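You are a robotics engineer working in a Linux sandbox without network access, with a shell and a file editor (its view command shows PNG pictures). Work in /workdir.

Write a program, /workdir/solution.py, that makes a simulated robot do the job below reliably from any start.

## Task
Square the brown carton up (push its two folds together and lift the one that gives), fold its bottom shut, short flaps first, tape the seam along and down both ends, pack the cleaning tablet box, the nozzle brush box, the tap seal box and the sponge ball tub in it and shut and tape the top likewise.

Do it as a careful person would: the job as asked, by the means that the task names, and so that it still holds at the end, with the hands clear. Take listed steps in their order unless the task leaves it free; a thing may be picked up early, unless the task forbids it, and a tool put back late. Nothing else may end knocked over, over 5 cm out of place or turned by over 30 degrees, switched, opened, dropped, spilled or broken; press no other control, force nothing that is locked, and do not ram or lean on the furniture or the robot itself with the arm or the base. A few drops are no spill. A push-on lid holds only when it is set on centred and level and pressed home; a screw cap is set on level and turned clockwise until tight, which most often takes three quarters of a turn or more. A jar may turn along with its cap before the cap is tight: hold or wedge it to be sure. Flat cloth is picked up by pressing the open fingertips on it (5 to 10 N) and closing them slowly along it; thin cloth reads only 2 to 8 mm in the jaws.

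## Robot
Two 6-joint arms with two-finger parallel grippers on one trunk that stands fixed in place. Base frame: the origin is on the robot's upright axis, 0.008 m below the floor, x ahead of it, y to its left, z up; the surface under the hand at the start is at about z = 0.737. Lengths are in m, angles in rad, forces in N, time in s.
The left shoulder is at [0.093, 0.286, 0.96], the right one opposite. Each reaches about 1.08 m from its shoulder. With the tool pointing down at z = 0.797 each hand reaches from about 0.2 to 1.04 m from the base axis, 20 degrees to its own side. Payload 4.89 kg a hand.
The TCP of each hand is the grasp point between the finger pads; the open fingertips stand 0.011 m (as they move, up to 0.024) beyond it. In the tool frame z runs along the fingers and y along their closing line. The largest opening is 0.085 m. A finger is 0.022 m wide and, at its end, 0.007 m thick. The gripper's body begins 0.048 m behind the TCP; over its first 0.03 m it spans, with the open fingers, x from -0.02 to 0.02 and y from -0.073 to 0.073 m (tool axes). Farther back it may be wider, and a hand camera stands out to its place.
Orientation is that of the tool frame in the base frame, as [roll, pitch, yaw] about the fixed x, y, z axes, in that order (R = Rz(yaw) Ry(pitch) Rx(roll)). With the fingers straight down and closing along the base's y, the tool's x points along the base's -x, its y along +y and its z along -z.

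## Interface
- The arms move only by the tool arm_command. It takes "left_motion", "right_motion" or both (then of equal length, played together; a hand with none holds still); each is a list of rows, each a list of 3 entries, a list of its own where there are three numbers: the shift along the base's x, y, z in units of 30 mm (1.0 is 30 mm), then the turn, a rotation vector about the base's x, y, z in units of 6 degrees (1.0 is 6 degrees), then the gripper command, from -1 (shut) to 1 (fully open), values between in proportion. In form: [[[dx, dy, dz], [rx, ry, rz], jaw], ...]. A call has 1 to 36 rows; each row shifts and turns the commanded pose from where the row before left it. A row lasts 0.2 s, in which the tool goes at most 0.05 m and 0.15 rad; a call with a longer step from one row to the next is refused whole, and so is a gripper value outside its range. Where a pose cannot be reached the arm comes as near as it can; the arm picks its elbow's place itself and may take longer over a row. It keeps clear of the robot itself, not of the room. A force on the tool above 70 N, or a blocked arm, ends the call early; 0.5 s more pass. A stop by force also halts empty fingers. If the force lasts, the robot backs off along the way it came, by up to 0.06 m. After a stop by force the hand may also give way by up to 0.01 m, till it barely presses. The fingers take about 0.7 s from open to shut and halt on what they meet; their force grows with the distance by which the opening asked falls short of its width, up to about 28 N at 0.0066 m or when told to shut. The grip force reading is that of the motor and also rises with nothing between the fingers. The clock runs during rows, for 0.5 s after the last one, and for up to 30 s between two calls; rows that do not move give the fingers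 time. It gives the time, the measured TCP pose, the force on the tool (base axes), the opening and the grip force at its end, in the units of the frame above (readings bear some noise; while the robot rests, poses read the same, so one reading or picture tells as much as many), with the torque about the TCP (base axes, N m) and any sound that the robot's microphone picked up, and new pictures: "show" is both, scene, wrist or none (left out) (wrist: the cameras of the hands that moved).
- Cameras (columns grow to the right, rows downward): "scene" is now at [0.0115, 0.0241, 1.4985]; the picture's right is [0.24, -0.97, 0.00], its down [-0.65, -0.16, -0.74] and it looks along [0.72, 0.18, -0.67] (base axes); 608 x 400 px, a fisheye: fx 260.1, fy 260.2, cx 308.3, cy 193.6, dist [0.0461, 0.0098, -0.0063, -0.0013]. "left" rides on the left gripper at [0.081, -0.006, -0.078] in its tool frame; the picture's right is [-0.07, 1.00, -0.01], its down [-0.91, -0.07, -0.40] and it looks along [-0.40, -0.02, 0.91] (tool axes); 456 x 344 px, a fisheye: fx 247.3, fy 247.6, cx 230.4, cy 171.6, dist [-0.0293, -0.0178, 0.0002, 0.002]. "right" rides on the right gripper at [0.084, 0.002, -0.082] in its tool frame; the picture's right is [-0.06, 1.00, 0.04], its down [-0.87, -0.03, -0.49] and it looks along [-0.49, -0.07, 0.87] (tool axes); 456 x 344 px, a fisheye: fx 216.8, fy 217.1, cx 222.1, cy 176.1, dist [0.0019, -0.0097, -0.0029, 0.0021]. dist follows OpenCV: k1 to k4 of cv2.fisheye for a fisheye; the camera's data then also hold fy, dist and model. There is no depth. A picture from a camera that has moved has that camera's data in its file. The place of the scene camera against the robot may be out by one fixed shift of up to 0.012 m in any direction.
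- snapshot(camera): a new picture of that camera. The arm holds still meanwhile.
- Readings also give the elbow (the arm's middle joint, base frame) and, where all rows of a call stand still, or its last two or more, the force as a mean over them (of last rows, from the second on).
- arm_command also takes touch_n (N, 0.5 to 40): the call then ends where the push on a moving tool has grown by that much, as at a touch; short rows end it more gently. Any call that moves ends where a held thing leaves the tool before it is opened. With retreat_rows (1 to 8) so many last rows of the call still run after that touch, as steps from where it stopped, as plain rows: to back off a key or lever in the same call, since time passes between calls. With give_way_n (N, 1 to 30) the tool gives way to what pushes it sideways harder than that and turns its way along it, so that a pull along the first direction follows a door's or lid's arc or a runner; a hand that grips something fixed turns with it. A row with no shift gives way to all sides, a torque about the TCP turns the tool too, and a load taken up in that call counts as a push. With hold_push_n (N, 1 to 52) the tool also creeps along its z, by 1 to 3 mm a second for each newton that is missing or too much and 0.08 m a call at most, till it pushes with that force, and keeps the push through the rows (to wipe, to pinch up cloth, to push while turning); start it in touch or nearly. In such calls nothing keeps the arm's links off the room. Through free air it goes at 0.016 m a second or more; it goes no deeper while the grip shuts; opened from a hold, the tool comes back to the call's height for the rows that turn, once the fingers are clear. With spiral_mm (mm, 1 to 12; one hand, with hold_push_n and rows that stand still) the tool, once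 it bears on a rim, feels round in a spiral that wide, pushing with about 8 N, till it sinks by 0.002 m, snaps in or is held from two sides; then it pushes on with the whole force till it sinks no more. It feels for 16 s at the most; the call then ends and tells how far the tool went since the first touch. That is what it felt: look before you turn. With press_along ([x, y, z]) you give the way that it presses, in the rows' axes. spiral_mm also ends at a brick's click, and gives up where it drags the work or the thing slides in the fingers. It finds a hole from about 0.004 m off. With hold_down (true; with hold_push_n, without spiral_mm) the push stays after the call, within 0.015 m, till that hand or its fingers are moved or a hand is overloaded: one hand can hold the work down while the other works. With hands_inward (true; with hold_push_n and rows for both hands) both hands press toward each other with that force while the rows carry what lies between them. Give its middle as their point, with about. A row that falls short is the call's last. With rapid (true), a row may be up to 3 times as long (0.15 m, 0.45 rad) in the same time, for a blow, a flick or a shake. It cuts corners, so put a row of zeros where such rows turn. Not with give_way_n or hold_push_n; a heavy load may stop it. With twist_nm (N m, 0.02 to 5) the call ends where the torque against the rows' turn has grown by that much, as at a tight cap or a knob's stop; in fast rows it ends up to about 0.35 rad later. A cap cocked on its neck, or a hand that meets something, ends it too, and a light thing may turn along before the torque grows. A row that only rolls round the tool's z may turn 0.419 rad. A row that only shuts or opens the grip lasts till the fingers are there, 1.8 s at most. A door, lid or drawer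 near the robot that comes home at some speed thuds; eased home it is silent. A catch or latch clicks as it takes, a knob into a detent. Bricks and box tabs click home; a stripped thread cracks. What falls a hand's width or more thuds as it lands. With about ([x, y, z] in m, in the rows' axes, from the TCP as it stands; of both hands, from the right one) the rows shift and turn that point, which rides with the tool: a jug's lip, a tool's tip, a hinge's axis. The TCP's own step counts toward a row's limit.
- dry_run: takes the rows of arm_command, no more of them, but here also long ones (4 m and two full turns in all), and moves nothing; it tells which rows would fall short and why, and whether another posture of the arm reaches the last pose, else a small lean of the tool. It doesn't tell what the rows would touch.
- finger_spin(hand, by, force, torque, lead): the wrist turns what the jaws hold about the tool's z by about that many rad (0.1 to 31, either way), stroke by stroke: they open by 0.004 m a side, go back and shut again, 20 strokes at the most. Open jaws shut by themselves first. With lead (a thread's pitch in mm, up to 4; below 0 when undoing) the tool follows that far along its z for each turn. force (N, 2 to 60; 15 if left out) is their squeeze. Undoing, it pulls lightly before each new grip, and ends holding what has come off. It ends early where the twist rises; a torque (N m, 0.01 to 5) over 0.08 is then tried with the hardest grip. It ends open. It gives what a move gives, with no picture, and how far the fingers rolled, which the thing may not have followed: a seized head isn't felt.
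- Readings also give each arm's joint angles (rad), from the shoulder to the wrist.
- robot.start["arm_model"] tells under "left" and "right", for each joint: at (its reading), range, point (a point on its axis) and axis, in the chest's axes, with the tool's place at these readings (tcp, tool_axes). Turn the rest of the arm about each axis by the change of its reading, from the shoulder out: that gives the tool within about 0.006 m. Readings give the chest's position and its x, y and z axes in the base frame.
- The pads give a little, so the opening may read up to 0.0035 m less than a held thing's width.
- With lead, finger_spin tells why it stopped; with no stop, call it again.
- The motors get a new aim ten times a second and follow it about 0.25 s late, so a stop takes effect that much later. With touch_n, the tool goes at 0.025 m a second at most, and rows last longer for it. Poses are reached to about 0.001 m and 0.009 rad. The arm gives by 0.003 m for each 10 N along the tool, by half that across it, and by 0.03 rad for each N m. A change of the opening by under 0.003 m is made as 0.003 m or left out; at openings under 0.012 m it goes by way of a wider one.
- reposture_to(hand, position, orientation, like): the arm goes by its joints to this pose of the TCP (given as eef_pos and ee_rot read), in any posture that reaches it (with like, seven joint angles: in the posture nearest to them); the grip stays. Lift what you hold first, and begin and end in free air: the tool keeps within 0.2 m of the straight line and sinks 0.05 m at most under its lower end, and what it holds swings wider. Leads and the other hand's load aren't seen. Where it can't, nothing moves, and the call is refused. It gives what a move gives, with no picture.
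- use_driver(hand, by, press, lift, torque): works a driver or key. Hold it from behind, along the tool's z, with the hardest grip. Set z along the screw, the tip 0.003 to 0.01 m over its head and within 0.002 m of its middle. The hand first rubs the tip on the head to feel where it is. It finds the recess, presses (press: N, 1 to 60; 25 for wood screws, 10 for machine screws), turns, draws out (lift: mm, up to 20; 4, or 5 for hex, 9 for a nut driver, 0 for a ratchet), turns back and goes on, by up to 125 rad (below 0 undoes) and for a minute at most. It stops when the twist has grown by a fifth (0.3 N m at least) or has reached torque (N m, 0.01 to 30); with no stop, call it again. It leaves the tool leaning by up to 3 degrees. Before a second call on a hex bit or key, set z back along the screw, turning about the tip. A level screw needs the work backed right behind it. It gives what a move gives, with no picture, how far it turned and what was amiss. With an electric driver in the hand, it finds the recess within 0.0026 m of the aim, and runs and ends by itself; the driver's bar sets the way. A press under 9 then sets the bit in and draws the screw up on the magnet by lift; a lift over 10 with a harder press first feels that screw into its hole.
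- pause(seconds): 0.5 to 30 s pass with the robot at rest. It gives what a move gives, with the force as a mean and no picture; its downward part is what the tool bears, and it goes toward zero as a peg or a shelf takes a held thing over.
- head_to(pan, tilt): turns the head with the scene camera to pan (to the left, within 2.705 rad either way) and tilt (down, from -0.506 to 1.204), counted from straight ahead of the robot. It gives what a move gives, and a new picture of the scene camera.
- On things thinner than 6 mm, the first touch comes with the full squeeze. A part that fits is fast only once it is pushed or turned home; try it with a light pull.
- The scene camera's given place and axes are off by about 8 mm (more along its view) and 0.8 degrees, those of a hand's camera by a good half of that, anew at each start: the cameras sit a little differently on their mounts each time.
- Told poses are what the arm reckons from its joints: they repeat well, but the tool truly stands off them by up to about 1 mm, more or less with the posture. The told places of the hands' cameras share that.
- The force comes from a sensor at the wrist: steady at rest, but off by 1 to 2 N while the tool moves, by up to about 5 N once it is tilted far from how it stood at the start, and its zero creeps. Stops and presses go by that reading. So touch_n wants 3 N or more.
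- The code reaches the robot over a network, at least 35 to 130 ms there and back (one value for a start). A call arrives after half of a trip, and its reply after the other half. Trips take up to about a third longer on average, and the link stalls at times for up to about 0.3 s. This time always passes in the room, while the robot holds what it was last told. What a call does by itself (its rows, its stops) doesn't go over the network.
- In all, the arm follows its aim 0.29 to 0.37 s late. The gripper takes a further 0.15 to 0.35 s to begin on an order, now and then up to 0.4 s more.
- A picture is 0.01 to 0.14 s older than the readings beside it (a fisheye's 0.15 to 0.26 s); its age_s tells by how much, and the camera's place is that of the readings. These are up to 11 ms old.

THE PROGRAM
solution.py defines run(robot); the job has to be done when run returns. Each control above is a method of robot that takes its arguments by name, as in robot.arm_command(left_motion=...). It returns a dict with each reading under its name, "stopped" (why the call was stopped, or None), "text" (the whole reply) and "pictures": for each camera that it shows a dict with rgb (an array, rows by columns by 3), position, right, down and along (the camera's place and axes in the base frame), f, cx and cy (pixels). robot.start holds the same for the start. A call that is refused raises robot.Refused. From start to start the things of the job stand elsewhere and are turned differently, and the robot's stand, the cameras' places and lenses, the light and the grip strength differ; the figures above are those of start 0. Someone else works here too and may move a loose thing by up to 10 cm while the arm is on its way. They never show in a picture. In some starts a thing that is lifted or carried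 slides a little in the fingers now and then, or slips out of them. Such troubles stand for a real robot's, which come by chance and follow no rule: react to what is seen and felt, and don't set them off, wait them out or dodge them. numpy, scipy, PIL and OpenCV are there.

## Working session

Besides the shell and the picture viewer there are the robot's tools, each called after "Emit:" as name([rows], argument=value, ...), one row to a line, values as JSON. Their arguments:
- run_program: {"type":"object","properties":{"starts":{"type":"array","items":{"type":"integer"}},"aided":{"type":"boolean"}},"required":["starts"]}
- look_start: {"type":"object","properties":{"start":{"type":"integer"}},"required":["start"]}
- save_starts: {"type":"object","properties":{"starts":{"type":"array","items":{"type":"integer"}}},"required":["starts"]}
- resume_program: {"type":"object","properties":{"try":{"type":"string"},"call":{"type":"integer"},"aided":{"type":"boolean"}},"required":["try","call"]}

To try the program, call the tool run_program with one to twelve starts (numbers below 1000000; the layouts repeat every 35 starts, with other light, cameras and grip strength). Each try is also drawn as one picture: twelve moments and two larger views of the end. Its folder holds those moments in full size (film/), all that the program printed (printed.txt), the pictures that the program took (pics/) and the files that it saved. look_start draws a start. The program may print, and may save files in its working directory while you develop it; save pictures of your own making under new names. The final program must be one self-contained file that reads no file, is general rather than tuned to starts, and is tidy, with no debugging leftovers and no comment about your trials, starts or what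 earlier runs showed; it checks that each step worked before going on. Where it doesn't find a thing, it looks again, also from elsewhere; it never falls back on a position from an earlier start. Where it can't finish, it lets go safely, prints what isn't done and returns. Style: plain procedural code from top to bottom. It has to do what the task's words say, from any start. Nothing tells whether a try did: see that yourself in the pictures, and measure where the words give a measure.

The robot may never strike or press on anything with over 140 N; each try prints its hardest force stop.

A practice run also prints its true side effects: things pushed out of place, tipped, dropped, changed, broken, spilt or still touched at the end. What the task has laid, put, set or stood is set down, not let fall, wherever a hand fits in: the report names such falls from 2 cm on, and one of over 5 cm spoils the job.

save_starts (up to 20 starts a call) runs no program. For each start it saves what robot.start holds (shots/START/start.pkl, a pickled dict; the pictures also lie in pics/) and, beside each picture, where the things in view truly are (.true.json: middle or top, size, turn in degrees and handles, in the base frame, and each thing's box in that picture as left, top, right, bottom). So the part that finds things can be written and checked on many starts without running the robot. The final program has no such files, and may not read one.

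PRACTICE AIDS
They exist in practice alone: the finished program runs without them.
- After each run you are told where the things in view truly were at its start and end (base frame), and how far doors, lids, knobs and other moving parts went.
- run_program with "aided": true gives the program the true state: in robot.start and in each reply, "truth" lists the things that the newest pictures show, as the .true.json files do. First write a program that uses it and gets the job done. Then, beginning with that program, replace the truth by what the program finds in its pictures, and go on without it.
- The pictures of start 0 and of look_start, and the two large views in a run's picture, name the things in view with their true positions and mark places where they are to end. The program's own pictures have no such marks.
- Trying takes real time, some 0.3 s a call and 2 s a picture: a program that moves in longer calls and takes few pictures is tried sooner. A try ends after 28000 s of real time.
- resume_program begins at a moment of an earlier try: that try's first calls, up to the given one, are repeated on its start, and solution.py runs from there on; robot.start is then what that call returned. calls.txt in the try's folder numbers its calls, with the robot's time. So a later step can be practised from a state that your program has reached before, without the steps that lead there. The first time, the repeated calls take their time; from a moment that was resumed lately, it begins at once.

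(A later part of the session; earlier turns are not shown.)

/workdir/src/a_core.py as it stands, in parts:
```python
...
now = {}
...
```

```bash
cd /workdir && cat src/e_turn.py src/f_fold.py src/g_tape.py src/i_pack.py
```

```text
# ---------------------------------------------------------------- turning the carton
# Carton frame: the origin is its middle, x runs along its length, y to the top flaps and z to the back wall.
# Stand frame: the origin is on the table under the standing carton, x runs along its length to the right and z up.

LENGTH, WIDTH, HEIGHT, FLAP, BOARD = 0.22, 0.15, 0.101, 0.075, 0.0035
HALF = vec(LENGTH / 2 + BOARD, HEIGHT / 2 + FLAP, WIDTH / 2 + BOARD)
SHUT = HEIGHT / 2 + BOARD
TALL = HALF[1] + SHUT


def stand_up(stand):
    """Takes the lying carton by the upper flap of its near end and stands it on its far end."""
    (low, high), = now["things"]["carton"][1]

    def grip_and_goal(along, slant, camera, about):
        grip = (shift(along, 0.006 - HALF[1], WIDTH / 2 + BOARD / 2) @ turn(Z, slant) @ frame((0, 0, 0), Y, X)
                @ turn(Z, 90 - 90 * camera))
        return grip, stand @ turn(Z, 90 - 90 * about) @ shift(0, 0, high[1]) @ turn(X, -90)

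    hand, grip, goal, wrists = plan_move("carton", grip_and_goal, 0.04, camera=EITHER, about=EITHER,
                                         along=(-0.05, 0, 0.05), slant=(-50, 0, 50))
    take("carton", hand, grip, wrists[0], 0.04, balls_for(low, high, 0.025))
    put("carton", hand, goal, wrists[1], 0.03, [(low, high)])


def lay_down(stand):
    """Both hands clamp the carton by its ends and tip it backward; once past its balance, the table turns it between them."""
    grip_height, tipped = 0.115, 55
    angles = vec(0, 0, 0, 0, 20, 38, tipped, 66, 78, 90, 90, 90)
    z = grip_height * cos(angles) + HALF[2] * sin(angles) + vec(0.09, 0, 0, 0.012, 0.012, 0.01, 0, 0, 0, -0.002, 0, 0.1)
    y = np.interp(angles, [0, tipped, 66, 90], [0, -0.04, -0.018, -0.015])
    apart = vec(0.02, 0.02, *[-0.003] * 8, 0.02, 0.02)

    def routes(**settings):
        poses = {}
        for hand, side in SIDE.items():
            rock, lean, camera = (settings[hand + part] for part in ("_rock", "_lean", "_camera"))
            point = shift(side * (HALF[0] + apart + 0.011 * cos(lean)), y, z)
            poses[hand] = stand @ fingertips_at(point, side * lean, rock + np.minimum(angles, tipped), 90 - 90 * side * camera, 0.01)
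        return poses

    spans = {"_rock": (-60, -30, 0), "_lean": (20, 25, 60), "_camera": EITHER}
    now["gap"].update(left=0.01, right=0.01)
    tube = stand @ shift(0, y, z) @ turn(X, -angles) @ shift(0, 0, TALL - grip_height)
    with leaving_out("carton"):
        poses = routes(**choose("lay the carton down", lambda **settings: rate(routes(**settings), now["gap"], work=[shut_box(tube)]),
                                **{hand + part: span for hand in HANDS for part, span in spans.items()}))
    travel_both({hand: route[0] for hand, route in poses.items()})
    play({hand: route[1:3] for hand, route in poses.items()}, speed=0.06)
    play({hand: route[3:7] for hand, route in poses.items()}, speed=0.05, spin=0.3)
    play({hand: route[7:10] for hand, route in poses.items()}, speed=0.05, spin=0.3)
    play({hand: route[10:] for hand, route in poses.items()}, speed=0.06)


# ---------------------------------------------------------------- folding
# Lid frame: the stand frame raised to the outer face of the shut flaps.

FOLDING = {"swap": EITHER, **{hand + part: span for hand in HANDS for part, span in (
    ("_x0", (-15, 15, 35)), ("_x1", (-15, 15, 35)), ("_y0", (-20, 0, 20)), ("_y1", (-25, 0, 25)), ("_spin", (-100, 0, 100)))}}


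def fingertips_at(point, lean_x, lean_y, spin, gap=0.0):
    """The hand with its fingertips at a point (a shift), its wrist leaning along x and y and its camera at spin from x."""
    return point @ turn(X, -lean_y) @ turn(Y, lean_x) @ turn(Z, spin) @ frame((0, 0, 0), -Z, X) @ shift(0, 0, -fingertip(gap))


def walls(lid, long_top, short_top):
    """The carton's four sides as boxes, up to these heights."""
    half = [vec(HALF[0], BOARD / 2, 0), vec(BOARD / 2, HALF[2], 0)]
    return [(lid @ shift(sign * middle), -size - HEIGHT * Z, size + top * Z) for sign in (1, -1)
            for middle, size, top in zip((Y * (WIDTH + BOARD) / 2, X * (LENGTH + BOARD) / 2), half, (long_top, short_top))]


def folding_routes(lid, long, first, angle, swap, **leans):
    """For two opposite flaps, each hand's way down behind its flap (2 poses), round with it (7) and off it again (3).

    The fingers sweep from the first angle to the other one; angles count inward from upright."""
    hinge, depth = (WIDTH / 2, BOARD) if long else (LENGTH / 2, 2 * BOARD)
    way = np.sign(angle)
    angles = np.r_[first, first, np.linspace(first / 2, angle, 7), 0.75 * angle, 0.45 * angle, 0.45 * angle]
    off = BOARD * (way > 0) + np.r_[np.zeros(10), 0.006, 0.006]
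    rise = np.r_[0.1 - 0.058 * cos(first), np.zeros(10), 0.09 - 0.058 * cos(0.45 * angle)]
    folded = np.clip(way * angles / 90, 0, 1)
    poses = {}
    for hand, side in SIDE.items():
        out = side * np.asarray(swap)[..., None] * (Y if long else X)
        first_x, last_x, first_y, last_y, spin = (leans[hand + part] for part in ("_x0", "_x1", "_y0", "_y1", "_spin"))
        pose = fingertips_at(np.eye(4), side * (first_x + (last_x - first_x) * folded),
                             first_y + (last_y - first_y) * folded, spin + 90 - 90 * side)
        normal = cos(angles)[:, None] * out + np.outer(sin(angles), Z)
        corner = np.abs((normal[..., None, :] @ pose[..., :3, :2])[..., 0, :]) @ vec(0.011, 0.007)
        point = (hinge - 0.058 * sin(angles))[:, None] * out + np.outer(0.058 * cos(angles) - depth + rise, Z)
        poses[hand] = lid @ shift(point + way * (off + corner)[..., None] * normal) @ pose
    return poses


def fold_pair(lid, long, first, angle, seconds):
    """Bends two opposite flaps at once, so that their pushes cancel, and holds them until the creases have set."""
    def rating(**settings):
        return rate(folding_routes(lid, long, first, angle, **settings), now["gap"], work=walls(lid, 0 if long else FLAP - BOARD, 0))

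    now["gap"].update(left=0, right=0)
    with leaving_out("carton"):
        poses = folding_routes(lid, long, first, angle, **choose("fold the flaps", rating, **FOLDING))
    travel_both({hand: route[0] for hand, route in poses.items()})
    if play({hand: route[1:6] for hand, route in poses.items()}, speed=0.07, touch_n=22):
        play({hand: route[1::-1] for hand, route in poses.items()}, speed=0.07)
        return False
    play({hand: route[6:9] for hand, route in poses.items()}, speed=0.07)
    now["robot"].pause(seconds=seconds)
    play({hand: route[9:] for hand, route in poses.items()}, speed=0.07)
    return True


def fold_long_over_goods(lid, first):
    """Over the goods the short flaps spring up, so the right hand holds both down until the left has shut a long one on them."""
    def routes(aside, lean, camera, **settings):
        astride = fingertips_at(lid @ shift(0, settings["swap"] * aside, vec(0.1, -0.022)), 0, settings["swap"] * lean, 90 * camera, OPEN)
        return astride, *folding_routes(lid, True, first, 93, **settings).values()

    def rating(**settings):
        astride, left, right = routes(**settings)
        upright = (lid @ shift(0, settings["swap"] * HALF[2], 0) @ turn(X, -15 * settings["swap"]),
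                   -HALF[0] * X, vec(HALF[0], 0, FLAP))
        return np.hstack([rate({"left": left[:, [*range(9), 8]], "right": astride[:, [0, *[1] * 8, 0]]}, {"left": 0, "right": OPEN},
                               work=[upright, *walls(lid, 0, 0)]),
                          rate({"left": left[:, [8] * 8 + [8, 9, 10, 11]], "right": right}, {"left": 0, "right": 0})])

    with leaving_out("carton"):
        astride, left, right = routes(**choose("shut the top", rating, aside=(0.025, 0.032, 0.04), lean=(-10, 0, 25), camera=EITHER, **FOLDING))
    now["gap"].update(left=0, right=OPEN)
    travel_both({"left": left[0], "right": astride[0]})
    play({"right": astride[1:]}, speed=0.06)
    if play({"left": left[1:6]}, speed=0.07, touch_n=22):
        play({"left": left[1::-1], "right": astride[::-1]}, speed=0.07)
        return False
    play({"left": left[6:9]}, speed=0.07)
    play({"right": astride[:1]}, speed=0.08)
    now["gap"]["right"] = 0
    travel("right", right[0])
    play({"right": right[1:9]}, speed=0.07)
    now["robot"].pause(seconds=12)
    play({"left": left[9:], "right": right[9:]}, speed=0.07)
    return True


# ---------------------------------------------------------------- taping
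# Gun frame: the origin is its middle, x runs to the nose and z along the roll's axle.

ROLLER, GUN_NOSE = vec(0.1415, -0.0505, 0), vec(0.15, -0.0175, -0.029)
GUN_BALLS = np.array([(0.036 + 0.028 * cos(a), 0.009 + 0.028 * sin(a), 0, 0.033) for a in range(0, 360, 60)]
                     + [(x, -0.017, 0, 0.018) for x in (-0.14, -0.11, -0.08)] + [(0.135, -0.045, 0, 0.028), (0.1, -0.03, 0, 0.028)])
GUN_BOXES = [(vec(-0.018, -0.045, -0.029), vec(0.09, 0.063, 0.029)), (vec(0.05, -0.063, -0.029), vec(0.154, -0.01, 0.029)),
             (vec(-0.153, -0.029, -0.029), vec(0, -0.005, 0.018))]
TAIL = 0.05
HEEL = 44  # With the hand tilted this far, the handle bears on the palm and the gun cannot sag in the jaws.
HOLDING = dict(ahead_x=(-0.09, -0.05, -0.02), ahead_lean=(-40, -15, 0),
               aside_x=(-0.08, 0, 0.08), aside_lean_x=(-45, 0, 45), aside_lean_y=(0, 30, 55), aside_spin=(-60, 80, 220))


def gun_grip(tilt=HEEL, camera=1):
    return (shift(-0.042 - 0.02 * sin(tilt), -0.0175, 0) @ turn(Y, -tilt) @ frame((0, 0, 0), -Z, X)
            @ turn(Z, 90 - 90 * camera))


def roller_at(lid, x, z, pitch):
    """The gun upright over the seam, its roller's axle at x and z, its handle raised by pitch from the drawing direction."""
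    return lid @ shift(x, 0, z) @ turn(Y, pitch) @ turn(X, 90) @ shift(-ROLLER)


def strip(lid):
    """The gun's way up the first end and onto the lid, and from there along the seam and down the far end."""
    end = HALF[0]
    onto = [(end + x, z, 90) for x, z in ((0.04, -TAIL), (0.004, -TAIL), (0.004, -0.008), (0.009, 0.003), (0.005, 0.012),
                                          (-0.004, 0.009), (-0.05, 0.009))]
    along = [*[(x, 0.009, pitch) for x, pitch in ((0.02, 87), (-0.02, 77), (-0.06, 63))],
             *[(-end - x, z, 42) for x, z in ((-0.005, 0.007), (0.003, 0.007), (0.012, 0.006), (0.018, -0.003), (0.005, -0.003),
                                              (0.018, -0.003), (0.018, -0.015), (0.005, -0.015), (0.005, -TAIL))]]
    cut = [(-end - 0.006, -TAIL, 54), (-end - 0.04, -TAIL + 0.01, 60)]
    return [roller_at(lid, *np.transpose(part)) for part in (onto, along, cut)]


def holding_poses(lid, ahead_x, ahead_lean, aside_x, aside_lean_x, aside_lean_y, aside_spin):
    """The free hand astride the seam ahead of the gun, and then beside the seam."""
    return (fingertips_at(lid @ shift(ahead_x, 0, -0.011 * sin(ahead_lean)), ahead_lean, 0, 0, 0.07),
            fingertips_at(lid @ shift(aside_x, 0.056, 0.005), aside_lean_x, aside_lean_y, aside_spin))


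def shut_box(lid, top=0.0):
    return lid, vec(-HALF[0], -HALF[2], -0.2), vec(HALF[0], HALF[2], top)


def rate_taping(lid, grip, **holding):
    onto, along, cut = strip(lid)
    routes = onto[..., [0, 5, 6], :, :], np.concatenate([onto[..., 6:, :, :], along, cut], -3)
    ahead, aside = holding_poses(lid, **holding)
    return np.hstack([rate({"left": route @ grip, "right": pose}, {"left": 0.022, "right": gap},
                           {"left": (inverse(grip), GUN_BALLS[:-2])}, [shut_box(lid)])
                      for route, pose, gap in zip(routes, (shift(0, 0, vec(0.075, 0, 0)) @ ahead, aside), (0.07, 0))])


def rate_fetching(lid, gun, wrist):
    return rate({"left": gun @ gun_grip() @ np.array([STAND_OFF, np.eye(4)])}, {"left": 0.05}, work=[shut_box(lid, 0.065)],
                wrists={"left": wrist})


def lay_out_work():
    """Where the carton has to stand for both seams to be taped, and where the gun is to lie meanwhile."""
    rim = balls_for(-vec(HALF[0], HALF[2], 0), vec(HALF[0], HALF[2], 0.03), 0.012)[:, :3]

    def place(x, y, yaw, height):
        return now["table"] @ shift(x, y, height) @ turn(Z, yaw)

    def rate_stand(x, y, yaw, **settings):
        room = np.min([box_distance(apply(place(x, y, yaw, 0), rim), *box).min(-1) for box in loose_things()], 0)
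        return np.hstack([room] + [rate_taping(place(x, y, yaw, height + SHUT), gun_grip(), **settings) for height in (SHUT, HALF[1])])

    def rate_rest(x, y, yaw, wrist):
        gun = place(x, y, yaw, 0.029)
        middles = apply(gun, GUN_BALLS[:, :3])
        bench = now["table"], vec(0.03, 0.15, 0), vec(0.4, 0.6, 0.1)
        room = [(box_distance(middles, *box) - GUN_BALLS[:, 3]).min(-1) + slack for box, slack in ((bench, 0.025), (furniture()[1], 0))]
        return np.hstack(room + [rate_fetching(stand @ shift(0, 0, HALF[1] + SHUT), gun, wrist)])

    with leaving_out("carton", "gun"):
        chosen = choose("work on the carton", rate_stand, x=(0.11, 0.115, 0.2), y=(0.3, 0.38, 0.47),
                        yaw=(-160, -155 - heading(now["table"][:3, 0]), -80), **HOLDING)
        stand = place(chosen["x"], chosen["y"], chosen["yaw"], 0)
        rest = choose("lay the gun ready", rate_rest, x=(0.04, 0.07, 0.25), y=(0.05, 0.065, 0.1), yaw=(-35, 0, 35), wrist=EITHER)
    return stand, place(rest["x"], rest["y"], rest["yaw"], 0.029)


def move_gun(goal):
    """Moves the gun in any grip. In a steep one it may sag, so the hand rises and sinks in an arc about its nose."""
    start = now["things"]["gun"][0]
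    hand, grip, goal, wrists = plan_move("gun", lambda **settings: (gun_grip(**settings), goal), 0.05,
                                         tilt=(0, HEEL, HEEL), camera=EITHER)
    sag = np.linspace(0, HEEL - math.degrees(math.asin(grip[0, 2])), 4)
    arm = grip[:3, 3] - GUN_NOSE
    rise = apply(turn(Y, sag[[1, 2, 3, 3]]), arm) - arm + np.outer([0.003, 0.003, 0.003, 0.04], Z)
    sagged = apply(shift(grip[:3, 3]) @ turn(Y, sag[-1]) @ shift(-grip[:3, 3]), GUN_BALLS[:, :3])
    take("gun", hand, grip, wrists[0], 0.05, np.vstack([GUN_BALLS, np.c_[sagged, GUN_BALLS[:, 3]]]), rise @ start[:3, :3].T)
    put("gun", hand, goal, wrists[1], 0.05, GUN_BOXES, rise @ goal[:3, :3].T)


def tape_seam(lid):
    """The right hand holds the flaps shut while the left one draws the tape up one end, along the seam and down the other."""
    rest, grip = now["things"]["gun"][0], gun_grip()
    onto, along, cut = strip(lid)
    with leaving_out("carton", "gun"):
        wrist = choose("take the gun", lambda wrist: rate_fetching(lid, rest @ shift(0 * wrist, 0, 0), wrist), wrist=EITHER)["wrist"]
    make_way("right", [rest @ grip @ STAND_OFF, onto[0] @ grip], [wrist, 1])
    take("gun", "left", grip, wrist, 0.05, GUN_BALLS)
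    travel("left", onto[0] @ grip)
    grip = see_gun_in_hand(grip)
    now["load"]["left"] = inverse(grip), GUN_BALLS
    with leaving_out("carton"):
        ahead, aside = holding_poses(lid, **choose("tape the seam", lambda **holding: rate_taping(lid, grip, **holding), **HOLDING))
    now["gap"]["right"] = 0.07
    now["things"]["carton"] = lid, [shut_box(lid, 0.05)[1:]]
    travel("right", shift(0, 0, 0.075) @ ahead)
    play({"right": [shift(0, 0, -0.009) @ ahead]}, speed=0.05)
    lid = see_lid(lid)
    free = feel("left")
    play({"left": strip(lid)[0][:2] @ grip}, speed=0.04)
    lid = lid @ shift(-press("left", -lid[:3, 0], 6, 0.0018, free, 0.02), 0, 0)
    play({"left": strip(lid)[0][2:6] @ grip}, speed=0.04)
    grip = shift(press("left", -Z, 6, 0.0005, free, 0.012), 0, 0) @ grip
    onto, along, cut = strip(lid)
    play({"left": onto[6:] @ grip}, speed=0.05)
    now["things"]["carton"] = lid, [shut_box(lid)[1:]]
    play({"right": [shift(0, 0, 0.03) @ ahead]}, speed=0.05)
    now["gap"]["right"] = 0
    travel("right", shift(0, 0, 0.03) @ aside)
    play({"right": [shift(0, 0, -0.008) @ aside]}, speed=0.05)
    play({"left": along @ grip}, speed=0.05)
    play({"left": cut @ grip}, speed=0.05, spin=0.25)
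    play({"right": [shift(0, 0, 0.04) @ aside]}, speed=0.08)
    make_way("right", [rest @ grip @ STAND_OFF, cut[-1] @ grip], [wrist, 1])
    put("gun", "left", rest, wrist, 0.05, GUN_BOXES)


# ---------------------------------------------------------------- packing
# The open hand only fits in along the carton's middle, so the goods go in two stacks.

GOODS = ("tap seal box", "cleaning tablet box", "sponge ball tub", "nozzle brush box")


def pack(name, stand, x, floor):
    """Sets one of the goods down in the carton, at x along its length and on a floor that high. Returns its top's height."""
    (low, high), = now["things"][name][1]
    gap = min(2 * high[1] + 0.02, OPEN)

    def grip_and_goal(spin, lean):
        spin = spin if name.endswith("tub") else 90 - 90 * spin
        grip = fingertips_at(turn(Z, spin) @ shift(0, 0, high[2] - 0.018), lean, 0, 0, 2 * high[1])
        return grip, stand @ shift(x, 0, floor + high[2]) @ turn(Z, 180 * (x > 0) - spin)

    hand, grip, goal, wrists = plan_move(name, grip_and_goal, gap, lean=(4, 7, 12) if x > 0 else (-8, 0, 6),
                                         spin=(-180, 0, 180) if name.endswith("tub") else EITHER)
    take(name, hand, grip, wrists[0], gap, balls_for(low, high, 0.015))
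    put(name, hand, goal, wrists[1], opening(hand) + 0.01, [(low, high)], np.outer([0.21 - floor], Z))
    play({hand: [shift(0, 0, 0.21 - floor) @ goal @ grip]}, speed=0.08)
    del now["things"][name]
    return floor + 2 * high[2]
```

```bash
cd /workdir && cat dev/dbg.py dev/x.py dev/e9.py dev/fake.py dev/t7.py dev/t9.py dev/t10.py dev/st.sh dev/mk.sh dev/off.py dev/lay.py
```

```text
# ---------------------------------------------------------------- development helpers
import pickle, time
np.set_printoptions(precision=4, suppress=True, linewidth=200)
TRUTH = {}
LOG = []
class Spy:
    def __init__(s, r):
        s.r = r; s.start = r.start; s.Refused = r.Refused; s.n = 0; s.note(r.start)
    def note(s, o):
        for t in o.get('truth') or []:
            TRUTH[t['name'].replace('brown carton ', '')] = dict(t, n=s.n)
    def __getattr__(s, k):
        f = getattr(s.r, k)
        def g(**kw):
            o = f(**kw); s.n += 1; s.note(o)
            if o.get('stopped') and 'touch_n' not in kw: print('  [%d] STOP' % s.n, o['stopped'])
            ex = [l for l in o['text'].split('\n') if l and not l.startswith(('clock', 'left_', 'right_', 'chest', 'head', 'left joints', 'right joints', 'taken', 'stops so far', 'stopped', 'hardest'))]
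            if ex and VERBOSE: print('  [%d]' % s.n, ex)
            if k == 'pause' and kw['seconds'] > 1 and 'K' in now and 'pictures' in o: st('paused'); snap('scene'); angles()
            return o
        return g
VERBOSE = True
def st(tag='', *hands):
    K = now.get('K', np.eye(4)); R = K[:3, :3]
    f = lambda v, n: ' '.join('%.*f' % (n, x) for x in v)
    print('[%d]' % now['robot'].n, tag, *['%s p(%s) e(%s) F(%s) w%.1f' % (h[0].upper(), f((inverse(K) @ measured(h))[:3, 3] * 1000, 0), f((measured(h)[:3, 3] - aim(h)[:3, 3]) @ R * 1000, 0), f(force(h) @ R, 1), opening(h) * 1000) for h in hands or HANDS])
def snap(*cams):
    for c in cams: o = now['robot'].snapshot(camera=c)
    return o['pictures'][c]
def angles():
    n = now['robot'].n
    print('     ', *['%s%s=%.0f' % (k[0], k.split()[1][0].upper(), t['now']) for k, t in sorted(TRUTH.items(), key=lambda kv: kv[0].split()[::-1]) if 'now' in t and t['n'] == n])
def go(h, *poses, **kw):
    return play({h: list(poses)}, **kw)
_play = play
def play(routes, *a, **kw):
    if 'table' in now:
        steps = fill_in(now['aim'], {h: routes.get(h, [aim(h)]) for h in HANDS}, 0.03, 0.1); B = {}; msg = []
        for h in HANDS:
            P = np.array(steps[h]); q, left = solve_joints(h, P, 1 if joints_of(h)[4] > 0 else -1)
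            m, r = B[h] = body_balls(h, P, q, now['gap'][h], now['load'][h])
            if h not in routes: continue
            v = dict(part=(box_distance(m, now['table'], PARTITION_LOW, PARTITION_HIGH) - r).min(), wall=(box_distance(m, *furniture()[2]) - r).min(), body=min((box_distance(m, *b) - r).min() for b in furniture()[3:]), reach=left.min(), lim=np.minimum(q - JOINT_LOW, JOINT_HIGH - q).min() / 10, sing=np.abs(q[:, 4]).min() / 10,
                     tab=(box_distance(m, now['table'], vec(0, 0, -.04), vec(.8, .84, 0)) - r)[:, r > 0.012].min() + 0.01)
            msg += ['%s %s %.3f' % (h, k, x) for k, x in v.items() if x < dict(tab=0, lim=.002, reach=.002).get(k, .012)]
        d = (np.linalg.norm(B['left'][0][:, :, None] - B['right'][0][:, None], axis=-1) - B['left'][1][:, None] - B['right'][1]).min()
        if d < 0.012: msg.append('arms %.3f' % d)
        if msg: print('  [%d] model:' % (now['robot'].n + 1), msg)
        if any(('part -' in m or 'wall -' in m or 'arms -' in m) and float(m.split()[-1]) < -.006 for m in msg): raise RuntimeError('model')
    why = _play(routes, *a, **kw)
    if (why and 'touch_n' not in kw and 'held thing' not in why or 'leant' in now['reading']['text']) and STRICT: snap('scene'); raise RuntimeError('stop')
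    return why
STRICT = True
def setup(robot, s=None):
    robot = Spy(robot); begin(robot)
    if s is not None:
        t = TABLES[str(s % 35)]; now['table'] = shift(t[:3]) @ turn(Z, math.degrees(t[3]))
    return robot
def flat_frame(s):
    top, yaw = INSIDE[str(s % 35)]
    K = shift(top) @ turn(Z, yaw) @ shift(0, 0.0445, 0); K[2, 3] = now['table'][2, 3]
    return K
def tipped(point, z, xh, gap):
    return frame(vec(*point), z, xh) @ shift(0, 0, -fingertip(gap))
def lean(d, deg):
    return -Z * math.cos(math.radians(deg)) - unit(d) * math.sin(math.radians(deg))
TABLES = {'0': [0.3971, -0.1174, 0.737, -0.574], '1': [0.1795, -0.1913, 0.732, -0.7181], '2': [0.2553, -0.1841, 0.723, -0.5247], '3': [0.3803, -0.1112, 0.723, -0.5769], '4': [0.2602, -0.2275, 0.723, -0.7255], '5': [0.2716, -0.1065, 0.737, -0.1473], '6': [0.2298, -0.1985, 0.725, -0.9491], '7': [0.2277, -0.2143, 0.724, -0.8893], '8': [0.2347, -0.1251, 0.734, -0.753], '9': [0.1938, -0.213, 0.737, -0.763], '10': [0.286, -0.0743, 0.739, -0.0461], '11': [0.2152, -0.1882, 0.723, -0.9996], '12': [0.3216, -0.1723, 0.734, -0.6546], '13': [0.2105, -0.2098, 0.727, -1.0269], '14': [0.2708, -0.2571, 0.74, -0.7073], '15': [0.2171, -0.1781, 0.724, -0.8871], '16': [0.2946, -0.2062, 0.731, -0.8476], '17': [0.1966, -0.2346, 0.728, -0.9862], '18': [0.1642, -0.2398, 0.74, -0.9989], '19': [0.1874, -0.1153, 0.731, -0.728], '20': [0.2144, -0.2405, 0.725, -0.9378], '21': [0.2177, -0.1769, 0.724, -0.8218], '22': [0.2377, -0.3778, 0.728, -0.5292], '23': [0.2472, -0.2716, 0.723, -0.7588], '24': [0.2862, -0.1772, 0.732, -0.6731], '25': [0.2233, -0.2108, 0.728, -0.9422], '26': [0.3267, -0.1929, 0.736, -0.7019], '27': [0.2134, -0.2583, 0.724, -0.6861], '28': [0.2189, -0.1739, 0.732, -0.8191], '29': [0.2813, -0.0659, 0.726, -0.5448], '30':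 [0.2963, -0.2706, 0.733, -0.6729], '31': [0.2404, -0.2447, 0.731, -0.73], '32': [0.2506, -0.1781, 0.735, -0.8418], '33': [0.167, -0.163, 0.723, -0.6902], '34': [0.2711, -0.2069, 0.734, -0.5443]}
INSIDE = {'0': ([0.724, 0.173, 0.816], -110.0), '1': ([0.545, 0.128, 0.81], -125.0), '2': ([0.699, 0.149, 0.802], -122.0), '3': ([0.704, 0.207, 0.801], -124.0), '4': ([0.669, 0.006, 0.801], -151.0), '5': ([0.588, 0.356, 0.816], -111.0), '6': ([0.709, -0.024, 0.803], -164.0), '7': ([0.745, -0.065, 0.802], -144.0), '8': ([0.646, 0.09, 0.813], -108.0), '9': ([0.604, 0.047, 0.816], -134.0), '10': ([0.436, 0.393, 0.817], -93.0), '11': ([0.736, -0.106, 0.801], -163.0), '12': ([0.686, 0.042, 0.812], -76.0), '13': ([0.664, -0.068, 0.806], -159.0), '14': ([0.676, 0.048, 0.818], -142.0), '15': ([0.622, 0.045, 0.803], -123.0), '16': ([0.73, 0.002, 0.81], -166.0), '17': ([0.634, -0.158, 0.807], -64.0), '18': ([0.636, -0.143, 0.818], -130.0), '19': ([0.628, 0.194, 0.809], -108.0), '20': ([0.583, -0.052, 0.804], -131.0), '21': ([0.671, 0.03, 0.802], -133.0), '22': ([0.518, -0.078, 0.807], -117.0), '23': ([0.705, -0.044, 0.801], -126.0), '24': ([0.661, 0.12, 0.811], -133.0), '25': ([0.687, -0.034, 0.807], -143.0), '26': ([0.707, 0.083, 0.815], -132.0), '27': ([0.547, -0.086, 0.802], -44.0), '28': ([0.683, 0.03, 0.81], -132.0), '29': ([0.63, 0.285, 0.805], -134.0), '30': ([0.668, 0.016, 0.812], -129.0), '31': ([0.592, -0.001, 0.81], -113.0), '32': ([0.698, 0.077, 0.814], -143.0), '33': ([0.67, 0.084, 0.801], 180.0), '34': ([0.637, 0.14, 0.813], -115.0)}
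GUNS = {'0': ([0.659, -0.168, 0.766], -2.0), '1': ([0.412, -0.263, 0.761], 18.0), '2': ([0.504, -0.163, 0.752], -22.0), '3': ([0.583, -0.136, 0.752], 18.0), '4': ([0.57, -0.328, 0.752], -7.0), '5': ([0.501, 0.025, 0.766], -57.0), '6': ([0.408, -0.291, 0.754], -56.0), '7': ([0.464, -0.308, 0.753], -54.0), '8': ([0.522, -0.249, 0.763], -69.0), '9': ([0.4, -0.286, 0.766], 9.0), '10': ([0.469, 0.046, 0.768], -31.0), '11': ([0.455, -0.377, 0.752], -33.0), '12': ([0.6, -0.266, 0.763], -25.0), '13': ([0.462, -0.371, 0.756], -25.0), '14': ([0.501, -0.317, 0.769], -1.0), '15': ([0.486, -0.338, 0.753], 4.0), '16': ([0.544, -0.27, 0.76], -67.0), '17': ([0.456, -0.294, 0.757], -93.0), '18': ([0.434, -0.408, 0.769], -47.0), '19': ([0.463, -0.197, 0.76], 33.0), '20': ([0.477, -0.411, 0.754], -35.0), '21': ([0.439, -0.276, 0.753], -41.0), '22': ([0.48, -0.425, 0.757], -30.0), '23': ([0.537, -0.362, 0.752], -51.0), '24': ([0.477, -0.25, 0.761], 11.0), '25': ([0.408, -0.338, 0.757], -54.0), '26': ([0.532, -0.207, 0.765], -34.0), '27': ([0.472, -0.358, 0.753], -50.0), '28': ([0.483, -0.264, 0.761], -17.0), '29': ([0.546, -0.096, 0.755], -16.0), '30': ([0.488, -0.347, 0.762], 20.0), '31': ([0.497, -0.314, 0.76], -41.0), '32': ([0.475, -0.269, 0.764], -6.0), '33': ([0.378, -0.204, 0.752], -5.0), '34': ([0.546, -0.235, 0.763], 17.0)}
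def true_K():
    """Carton frame (origin on the outer face of the front wall) from the newest truth."""
    n = max(t['n'] for t in TRUTH.values()); T = {k: t for k, t in TRUTH.items() if t['n'] == n and 'pivot' in t}
    th = next((t['now'] if k != 'back wall' else 180 - t['now'] for k, t in T.items() if 'wall' in k), 90)
    c, s = math.cos(math.radians(th)), math.sin(math.radians(th)); d = vec(c, 0, s); o = vec(0, 0, .0035); nr = vec(s, 0, -c)
    M = {'left wall': o - .11 * X + .075 * d - .00175 * nr, 'right wall': o + .11 * X + .075 * d + .00175 * nr, 'back wall': o + .15 * d + .00175 * Z, 'front wall': o / 2}
    a, b = [], []
    for k, t in T.items():
        w = k.split()
        if w[1] == 'wall': a.append(M[k]); b.append(t['centre'])
        else:
            sg = 1 if w[1] == 'top' else -1
            p = M[w[0] + ' wall'] + sg * Y * (.047 if w[0] in ('left', 'right') else .0507)
            ax = np.cross(sg * Y, {'left': nr, 'right': -nr, 'front': Z, 'back': -Z}[w[0]])
            a += [p, p + .1 * ax, p - .1 * ax]; b += [t['pivot'], vec(*t['pivot']) + .1 * vec(*t['axis']), vec(*t['pivot']) - .1 * vec(*t['axis'])]
    a, b = np.array(a), np.array(b)
    K = np.eye(4); K[:3, :3] = Rotation.align_vectors(b - b.mean(0), a - a.mean(0))[0].as_matrix(); K[:3, 3] = b.mean(0) - K[:3, :3] @ a.mean(0)
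    e = np.abs(apply(K, a) - b).max()
    if e > .003: print('true_K resid', e)
    return K, th
def table_of(s):
    t = TABLES[str(s % 35)]; return shift(t[:3]) @ turn(Z, math.degrees(t[3]))
_choose = choose; NEED = .004; ROOM_NEEDED = -9; QUIET = .036
def choose(what, rating, **ranges):
    t = time.time(); p = _choose(what, rating, **ranges); now['spare'] = []
    m = rating(**{k: np.array([[v]]) for k, v in p.items()}).min(); LOG.append((what, m))
    if m < QUIET: print('  plan %s %.3f (%.0fs)' % (what, m, time.time() - t), fmt(p), '|', ' '.join('%d%s.%s=%.3f@%d' % (i, k[0][0], k[1], v.min(), v.argmin()) for i, sp in enumerate(now['spare']) for k, v in sp.items() if v.min() < min(.036, m + .008)))
    if m < NEED: raise RuntimeError('no room to ' + what)
    return p
def fmt(p): return ' '.join('%s=%.*f' % (k.replace('left_', 'l').replace('right_', 'r')[:5], 2 if abs(v) < 1 else 0, v) for k, v in p.items())
def true_things(T=None):
    out = {}
    for k, t in (T or TRUTH).items():
        if 'size' in t and 'centre' in t and k != 'brown carton':
            P = shift(t['centre']) @ turn(Z, t['yaw']); h = vec(*t['size']) / 2
            if 'gun' in k: out['gun'] = (P, GUN_BOXES)
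            else: out[k] = (P, [(-h, h)])
    out.setdefault('carton leaflet', (now['table'], [(vec(.44, .1, 0), vec(.7, .72, .27))]))
    return out
_fw = find_way
def dump(name, **extra):
    pickle.dump((dict({k: v for k, v in now.items() if k not in ('robot', 'spare')}, reading={k: v for k, v in now['reading'].items() if k != 'pictures'}), extra), open(name, 'wb'))
def find_way(hand, start, goal, boxes, margin):
    t = time.time(); c = _fw(hand, start, goal, boxes, margin)
    if c is None or time.time() - t > 3:
        r = clearance(hand, np.array([start, goal]), boxes, standing_balls(other(hand)))
        print('  way', hand, margin, c and len(c), '%.1fs' % (time.time() - t), start.round(2), goal.round(2), r.min(1).round(3), r.argmin(1))
        if c is None: dump('way.pkl', args=(hand, start, goal, boxes, margin))
    return c
def mark(name, **extra):
    now['reading'] = now['robot'].pause(seconds=.5); dump(name + '.pkl', **extra); print('MARK', name, 'clock', now['reading']['clock'])
def restore(robot):
    import base64, zlib
    robot = setup(robot); n, extra = pickle.loads(zlib.decompress(base64.b64decode(STATE))); n.pop('reading'); now.update(n); return robot, extra

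def x_square(robot):
    K, th = true_K(); now['K'] = K
    now['things']['c'] = (now['table'], vec(0, 0, 0), vec(.8, .84, .06))
    lam = 14; sl, cl = math.sin(math.radians(lam)), math.cos(math.radians(lam))
    KK = lambda th: K @ shift(np.interp(th, [20, 80], [0, .075]), 0, 0)
    def R(th, clear, push=0, side=1, cam=-1):
        s, c = math.sin(math.radians(th)), math.cos(math.radians(th))
        psi = np.interp(th, [14, 38], [90, 0]); sp, cp = math.sin(math.radians(psi)), math.cos(math.radians(psi))
        cx, cz = .11 + .15 * c + .0035 * s, .0035 + .15 * s - .0035 * c
        pz = .007 + .15 * s + clear - OPEN * sl
        px = cx - (cz - pz) * min(sl / cl * cp, c / s) - push + .011 * sp
        return KK(th) @ shift(px, -.015 * sp, pz) @ turn(Z, side * psi) @ tipped([-OPEN / 2 * cl, 0, OPEN / 2 * sl], lean(X, lam), cam * Y, OPEN)
    def L(th, push=0, up=0):
        s, c = math.sin(math.radians(th)), math.cos(math.radians(th))
        ln, h = np.interp(th, [55, 102], [3, 26]), np.interp(th, [65, 90], [0, .05])
        return KK(th) @ tipped([-.11 - .0035 * s + h * c + push, 0, .0005 + .022 * math.sin(math.radians(min(ln, 13))) + up + h * s], lean(-X, ln), -X, 0.05) @ shift(0.011, 0, 0)
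    now['gap']['left'] = .05
    travel('left', L(2, -.008, .09)); travel('right', R(2, .1, -.008))
    play(dict(left=[L(2, -.008)], right=[R(2, .0115, -.008)]), speed=.1); st('down'); print(TRUTH['red tape gun']['centre'])
    play(dict(left=[L(2, .004)], right=[R(2, .0115, .004)]), speed=.03); st('push'); angles()
    play(dict(left=[L(2, .004)], right=[R(4.3, .0115, .004)]), speed=.03); st('push'); angles()
    play(dict(left=[L(2, .014)], right=[R(4.3, .0115, .014)]), speed=.03); st('push'); angles()
    play(dict(left=[L(2, .013), L(2, .006)], right=[R(7, .0115, .013), R(14, .009, .006)]), speed=.015); st('lift'); angles()
    if true_K()[1] < 8: raise RuntimeError('shut')
    for T in (np.arange(18, 79, 5), np.arange(82, 103, 5)):
        play(dict(left=[L(t, np.interp(t, [14, 40], [.005, .001])) for t in T], right=[R(t, np.interp(t, [14, 45, 92, 102], [.009, .004, .002, -.003]), np.interp(t, [14, 40], [.005, .001])) for t in T]), speed=.06)
    go('left', L(102, -.02, .01), shift(K[:3, 1] * -.2) @ L(102, -.05, .14))
    go('right', *[R(t, -.001, -.002) for t in np.linspace(102, 135.5, 7)[1:]], speed=.06); st('135', 'right')
    robot.pause(seconds=12)
    go('right', *[R(t, c, -.002) for t, c in ((128, 0), (118, 0), (106, .001), (96, .004), (88, .01), (85, .06))], speed=.06); snap('scene'); angles()
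def true_B():
    K, th = true_K(); return K @ shift(.075 * math.cos(math.radians(th)), 0, .0785)
def true_S():
    K, th = true_K(); B = K @ shift(.075 * math.cos(math.radians(th)), 0, .0785)
    return frame([*B[:2, 3], now['table'][2, 3]], Z, B[:3, 0])
T22 = {'brown carton': {'centre': [0.558, -0.098, 0.73], 'size': [0.22, 0.101, 0.004], 'yaw': -117.0}, 'cleaning tablet box': {'centre': [0.842, 0.036, 0.745], 'size': [0.098, 0.053, 0.033], 'yaw': 64.0}, 'nozzle brush box': {'centre': [0.618, 0.096, 0.742], 'size': [0.127, 0.037, 0.027], 'yaw': 154.0}, 'tap seal box': {'centre': [0.765, 0.122, 0.742], 'size': [0.066, 0.049, 0.027], 'yaw': 70.0}, 'sponge ball tub': {'centre': [0.654, 0.258, 0.745], 'size': [0.051, 0.051, 0.034], 'yaw': -111.0}, 'carton leaflet': {'centre': [0.908, -0.309, 0.861], 'size': [0.42, 0.193, 0.265], 'yaw': -123.0}, 'red tape gun': {'centre': [0.48, -0.425, 0.757], 'size': [0.307, 0.125, 0.058], 'yaw': -30.0}}
def resume22(robot):
    robot = setup(robot, 22); snap('scene'); TRUTH.update({k: dict(v, n=-1) for k, v in T22.items() if k not in TRUTH})
    S = true_S(); now['things'] = true_things(); now['things']['carton'] = (true_B(), [(-HALF, HALF)]); now['K'] = S @ shift(0, 0, .1795)
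    return robot, now['K']

def gunstate():
    t = TRUTH['red tape gun']; return t['n'] == now['robot'].n and (np.round(apply(inverse(measured('left') @ inverse(now['g'])), t['centre']) * 1000), t['tilt'])

def like_S(S):
    S2 = true_S(); return S2 if S2[:3, 0] @ S[:3, 0] > 0 else S2 @ turn(Z, 180)
def true_grip(grip):
    t = TRUTH['red tape gun']; c, h = apply(grip @ inverse(measured('left')), [t['centre'], t['handles'][0]])
    a = math.degrees(math.atan2(h[2] - c[2], c[0] - h[0])); print('in hand', c, a, t['tilt'])
    return inverse(shift(c[0], 0, c[2]) @ turn(Y, a)) @ grip
def see_gun_in_hand(grip):
    snap('left'); now['g'] = true_grip(grip); snap('scene'); print('box', (inverse(now['K']) @ true_B())[:3, 3]); return now['g']
def relid(F, h):
    snap('scene'); F = now['K'] = like_S(F) @ shift(0, 0, h); now['things']['carton'] = (true_B(), [(-HALF, HALF)]); return F
_p3 = play
def play(routes, *a, **kw):
    why = _p3(routes, *a, **kw)
    if not a and LOUD:
        st(); snap('scene'); d = inverse(now['K']) @ true_B(); print('   box', d[:3, 3], Rotation.from_matrix(d[:3, :3]).as_euler('xyz', degrees=True).round(1))
    return why
LOUD = True
def run(robot):
    robot, x = restore(robot); F, S = x['F'], x['S']; now['K'] = F @ shift(0, 0, -TALL)
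    lay_down(now['K']); angles()
    B = true_B(); B = frame(B[:3, 3], Z, F[:3, 0] * 0 + B[:3, 0] * np.sign(B[:3, 0] @ F[:3, 0]))
    now['things']['carton'] = B, [(-HALF, vec(HALF[0], SHUT, HALF[2]))]; mark('lying', S=S)
    stand_up(S); angles(); mark('up', S=S)
exec(open('/workdir/dev/off.py').read())
import sys, io, contextlib, traceback; sys.path.insert(0,'/workdir/dev'); from lay import truth
from multiprocessing import Pool
class Fake:
    Refused = RuntimeError
    def __init__(s, n):
        s.start = pickle.load(open('/workdir/shots/%d/start.pkl' % n, 'rb')); s.o = {k: v for k, v in s.start.items() if k != 'pictures'}; s.o.update(text='', stopped=None); s.rows = 0
        s.P = {}
        for h in HANDS: s.P[h] = shift(s.o[h + '_eef_pos']); s.P[h][:3, :3] = Rotation.from_euler('xyz', s.o[h + '_ee_rot']).as_matrix()
    def put(s, h, like=None):
        q0 = np.delete(like if like is not None else s.o[h + '_joint angles'], 2)
        q = min((solve_joints(h, s.P[h][None], w)[0][0] for w in (1, -1)), key=lambda q: np.abs(q - q0).max())
        if np.abs(q - q0).max() > .8: print('  JUMP', h, q - q0)
        s.o.update({h + '_eef_pos': s.P[h][:3, 3].tolist(), h + '_ee_rot': Rotation.from_matrix(s.P[h][:3, :3]).as_euler('xyz').tolist(), h + '_joint angles': np.insert(q, 2, 0).tolist()})
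    def arm_command(s, **k):
        for h in HANDS:
            for d, r, j in k.get(h + '_motion', []):
                s.P[h] = stepped(s.P[h], vec(*d) * .03, np.radians(vec(*r) * 6)); s.put(h); s.o[h + '_gripper_width'] = (j + 1) / 2 * OPEN
        s.rows += len(k.get('left_motion') or k.get('right_motion'))
        return dict(s.o)
    def reposture_to(s, hand, position, orientation, like):
        s.P[hand] = shift(position); s.P[hand][:3, :3] = Rotation.from_euler('xyz', orientation).as_matrix(); s.put(hand, like); return dict(s.o)
    def pause(s, **k): return dict(s.o)
def fake(s):
    robot = setup(Fake(s), s); T = truth(s); now['things'] = true_things(T); LOG.clear(); return robot, T
def _job(s):
    buf = io.StringIO(); t = time.time()
    with contextlib.redirect_stdout(buf):
        try: JOB(*fake(s), s)
        except RuntimeError as e: print('  FAIL', e, [f.name + ':%d' % f.lineno for f in traceback.extract_tb(e.__traceback__)][1:])
    return '%2d %s (%.0fs)\n' % (s, ' '.join('%d' % (1000 * min(m, .04)) for w, m in LOG), time.time() - t) + buf.getvalue()
def sweep(job):
    global JOB; JOB = job
    with Pool(2) as P:
        for r in P.imap(_job, [int(a) for a in sys.argv[1:]] or range(35)): print(r, end='', flush=True)
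exec(open('/workdir/dev/fake.py').read())
QUIET=.022; STRICT=False; NEED=-1
def job(robot,T,s):
    S,rest=lay_out_work()
sweep(job)
exec(open('/workdir/dev/fake.py').read())
QUIET=.022; STRICT=False; NEED=-1
import os
def laid(s):
    f='/tmp/laid%d.pkl'%s
    if not os.path.exists(f): pickle.dump(lay_out_work(),open(f,'wb'))
    return pickle.load(open(f,'rb'))
def job(robot,T,s):
    global QUIET
    for i,g in enumerate(GOODS): now['things'].setdefault(g,(now['table']@shift(.36,.6+.07*i,.015),[(-vec(.03,.02,.015),vec(.03,.02,.015))]))
    QUIET=0; S,rest=laid(s); now['things']['gun']=rest,GUN_BOXES; QUIET=.025
    F=S@shift(0,0,2*SHUT); now['things']['carton']=F,[shut_box(F,.075)[1:]]
    fold_pair(F,True,22,-45,4)
    a=pack(GOODS[0],S,.066,.007); b=pack(GOODS[1],S,-.036,.007); pack(GOODS[2],S,.066,a); pack(GOODS[3],S,-.034,b)
    fold_pair(F,False,-22,112,12); fold_long_over_goods(F,-45)
sweep(job)
exec(open('/workdir/dev/t9.py').read().split('def job')[0])
def job(robot,T,s):
    global QUIET
    QUIET=-9; S,rest=laid(s); now['things']['gun']=rest,GUN_BOXES
    F=S@shift(0,0,2*SHUT); now['things']['carton']=F,[(vec(-.115,-.11,-.108),vec(.115,.11,.075))]
    out=[]
    for name,x,floor in zip(GOODS,(.066,-.036,.066,-.034),(.007,.007,.033,.04)):
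        if name not in now['things']: out.append('-'); continue
        (low, high), = now["things"][name][1]; tub=name.endswith('tub'); r=[]
        for e,L in ((1,0),(-1,0),(1,1)):
            def gg(spin, lean, about=0):
                spin = spin if tub else 90 - 90 * spin
                grip = fingertips_at(turn(Z, spin) @ shift(0, 0, high[2] - 0.018), lean, 0, 0, 2 * high[1])
                return grip, now['things'][name][0] if L else S @ shift(e*x, 0, floor + high[2]) @ turn(Z, 180 * (e*x > 0) - spin)
            plan_move(name, gg, .07, lean=(-55,0,35) if L else (4, 7, 20) if x > 0 else (-12, 0, 12), spin=(-180, 0, 180) if tub else EITHER); r.append(min(40,round(1000*LOG.pop()[1])))
        out.append('%s y%.2f %s'%(name[:3],(inverse(now['table'])@now['things'][name][0])[1,3],r) if min(r[:2])<20 else 'ok')
    print('  ',*out)
make_way=lambda *a:0
sweep(job)
#!/bin/bash
# usage: st.sh run name -> dev/state.py and the call number to resume from
cd /workdir; python3 - "$@" <<'P'
import sys, glob, base64, zlib, pickle
d = glob.glob('runs/%s*' % sys.argv[1])[0]; b = open(glob.glob(d + '/**/%s.pkl' % sys.argv[2], recursive=True)[0], 'rb').read()
open('dev/state.py', 'w').write('STATE = %r\n' % base64.b64encode(zlib.compress(b)).decode())
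t = pickle.loads(b)[0]['reading']['clock']
print(d, min((abs(float(l.split()[1]) - t), l) for l in open(d + '/calls.txt') if 'pause' in l)[1])
P
#!/bin/bash
# usage: mk.sh exp.py  -> solution.py from core + debug + experiment
cd /workdir; cat src/[a-y]_*.py dev/dbg.py "$@" > solution.py; python3 -m py_compile solution.py
import glob
for f in sorted(glob.glob('/workdir/src/[a-y]_*.py')) + ['/workdir/dev/dbg.py']: exec(compile(open(f).read(), f, 'exec'))
import json
def load_pic(f):
    p = json.load(open(f[:-4] + '.json')); p = {k: np.array(v) if isinstance(v, list) else v for k, v in p.items()}; p['rgb'] = cv2.imread(f)[..., ::-1].copy(); return p
import json, glob, numpy as np, cv2, math
T = json.load(open('/workdir/dev/tables.json'))
def truth(s):
    out = {}
    for f in glob.glob('/workdir/shots/%d/pics/*.true.json' % s):
        d = json.load(open(f))
        for t in (d if isinstance(d, list) else d.get('things', d)): out[t['name'].replace('brown carton ', '')] = t
    return out
if __name__ == '__main__':
    tiles = []
    for s in range(35):
        t = T[str(s)]; c, n = math.cos(t[3]), math.sin(t[3]); Rm = np.array([[c, -n], [n, c]])
        S = 170; im = np.full((235, 228, 3), 255, np.uint8)
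        tp = lambda p: np.int32(np.round(np.stack([(0.87 - p[..., 1]) * S, (0.72 - p[..., 0]) * S], -1)))
        b2t = lambda p: (np.array(p)[..., :2] - t[:2]) @ Rm
        cv2.polylines(im, [tp(np.array([[0, 0], [.8, 0], [.8, .84], [0, .84]]))], True, (0, 0, 0))
        cv2.fillPoly(im, [tp(np.array([[.28, -.14], [1.2, -.14], [1.2, -.025], [.28, -.025]]))], (120, 120, 120))
        def rect(c0, yaw, x0, x1, y0, y1, col):
            a = math.radians(yaw); R = np.array([[math.cos(a), -math.sin(a)], [math.sin(a), math.cos(a)]])
            cv2.fillPoly(im, [tp(b2t(np.array([[x0, y0], [x1, y0], [x1, y1], [x0, y1]]) @ R.T + c0[:2]))], col)
        for k, v in truth(s).items():
            if k == 'inside':
                rect(v['top'], v['yaw'], -.11, .26, .0445 - .125, .0445 + .125, (90, 140, 190)); rect(v['top'], v['yaw'], .24, .26, .0445 - .125, .0445 - .1, (0, 0, 0))
            elif 'gun' in k:
                rect(v['centre'], v['yaw'], -.153, 0, -.028, -.006, (0, 0, 220)); rect(v['centre'], v['yaw'], -.018, .153, -.062, .062, (0, 130, 255))
            elif 'size' in v:
                a, b = v['size'][0] / 2, v['size'][1] / 2
                rect(v['centre'], v['yaw'], -a, a, -b, b, {'c': (200, 80, 0), 'n': (0, 160, 0), 't': (0, 0, 200), 's': (0, 200, 200)}.get(k[0], (200, 200, 200)))
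        for y in (.42, -.42): cv2.circle(im, tuple(tp(b2t([.06, y])).tolist()), 6, (200, 0, 200), -1)
        cv2.putText(im, str(s), (3, 228), 0, .6, (0, 0, 0)); im[0] = 0; im[:, 0] = 0
        tiles.append(im)
    cv2.imwrite('/workdir/dev/v.png', np.vstack([np.hstack(tiles[i:i + 7]) for i in range(0, 35, 7)]))
```

```bash
cd /workdir && export OMP_NUM_THREADS=1 OPENBLAS_NUM_THREADS=1 && python3 - <<'E'
s=open('dev/t10.py').read()
s=s.replace("tub=name.endswith('tub'); r=[]","tub=name.endswith('tub'); r=[]; P0=now['things'][name][0]").replace("now['things'][name][0] if L","P0 if L")
open('dev/t10.py','w').write(s)
E
time python3 dev/t10.py 2>&1 | paste - - | cut -c1-190
```

```text
 0  (3s)	   ok ok ok ok
 1  (3s)	   tap y0.78 [3, 3, 24] ok ok ok
 2  (3s)	   ok ok ok noz y0.79 [-49, -49, -34]
 3  (3s)	   ok ok ok ok
 4  (3s)	   ok ok ok ok
 5  (3s)	   ok ok spo y0.80 [18, 18, 40] ok
 6  (3s)	   ok ok ok ok
 7  (3s)	   ok ok ok ok
 8  (3s)	   ok cle y0.55 [4, 4, 28] ok ok
 9  (3s)	   ok ok ok ok
10  (3s)	   ok ok ok ok
11  (3s)	   ok ok spo y0.64 [-7, -7, 36] ok
12  (3s)	   ok ok ok ok
13  (3s)	   tap y0.68 [18, 18, 18] ok ok noz y0.75 [-8, -8, 29]
14  (3s)	   tap y0.81 [-40, -40, -40] ok spo y0.80 [5, 5, 40] noz y0.70 [-19, -19, -10]
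15  (3s)	   ok ok ok ok
16  (3s)	   tap y0.71 [8, 8, 40] ok ok ok
17  (3s)	   tap y0.78 [0, 0, 11] ok ok ok
18  (3s)	   ok cle y0.71 [3, 3, 14] ok noz y0.66 [-21, -21, -9]
19  (3s)	   tap y0.76 [8, 8, 8] cle y0.52 [14, 14, 19] ok ok
20  (3s)	   tap y0.79 [-11, -11, -11] cle y0.59 [-1, -1, 4] ok ok
21  (3s)	   tap y0.74 [-19, -19, -19] ok ok ok
22  (3s)	   ok ok ok ok
23  (3s)	   ok cle y0.71 [-41, -41, -19] ok ok
24  (3s)	   ok ok ok ok
25  (3s)	   tap y0.75 [-9, -9, -8] ok ok noz y0.64 [9, 9, 9]
26  (3s)	   ok ok ok noz y0.75 [-68, -68, -31]
27  (3s)	   tap y0.70 [10, 10, 10] ok ok ok
28  (3s)	   ok ok ok ok
29  (3s)	   ok ok ok ok
30  (3s)	   ok ok ok ok
31  (3s)	   ok ok ok noz y0.56 [4, 4, 4]
32  (3s)	   tap y0.77 [14, 14, 40] ok ok noz y0.67 [6, 6, 20]
33  (3s)	   ok ok ok noz y0.75 [-8, -8, -8]
34  (3s)	   ok cle y0.78 [-41, -41, -36] ok ok
real	0m51.775s
user	1m37.625s
sys	0m2.431s
```

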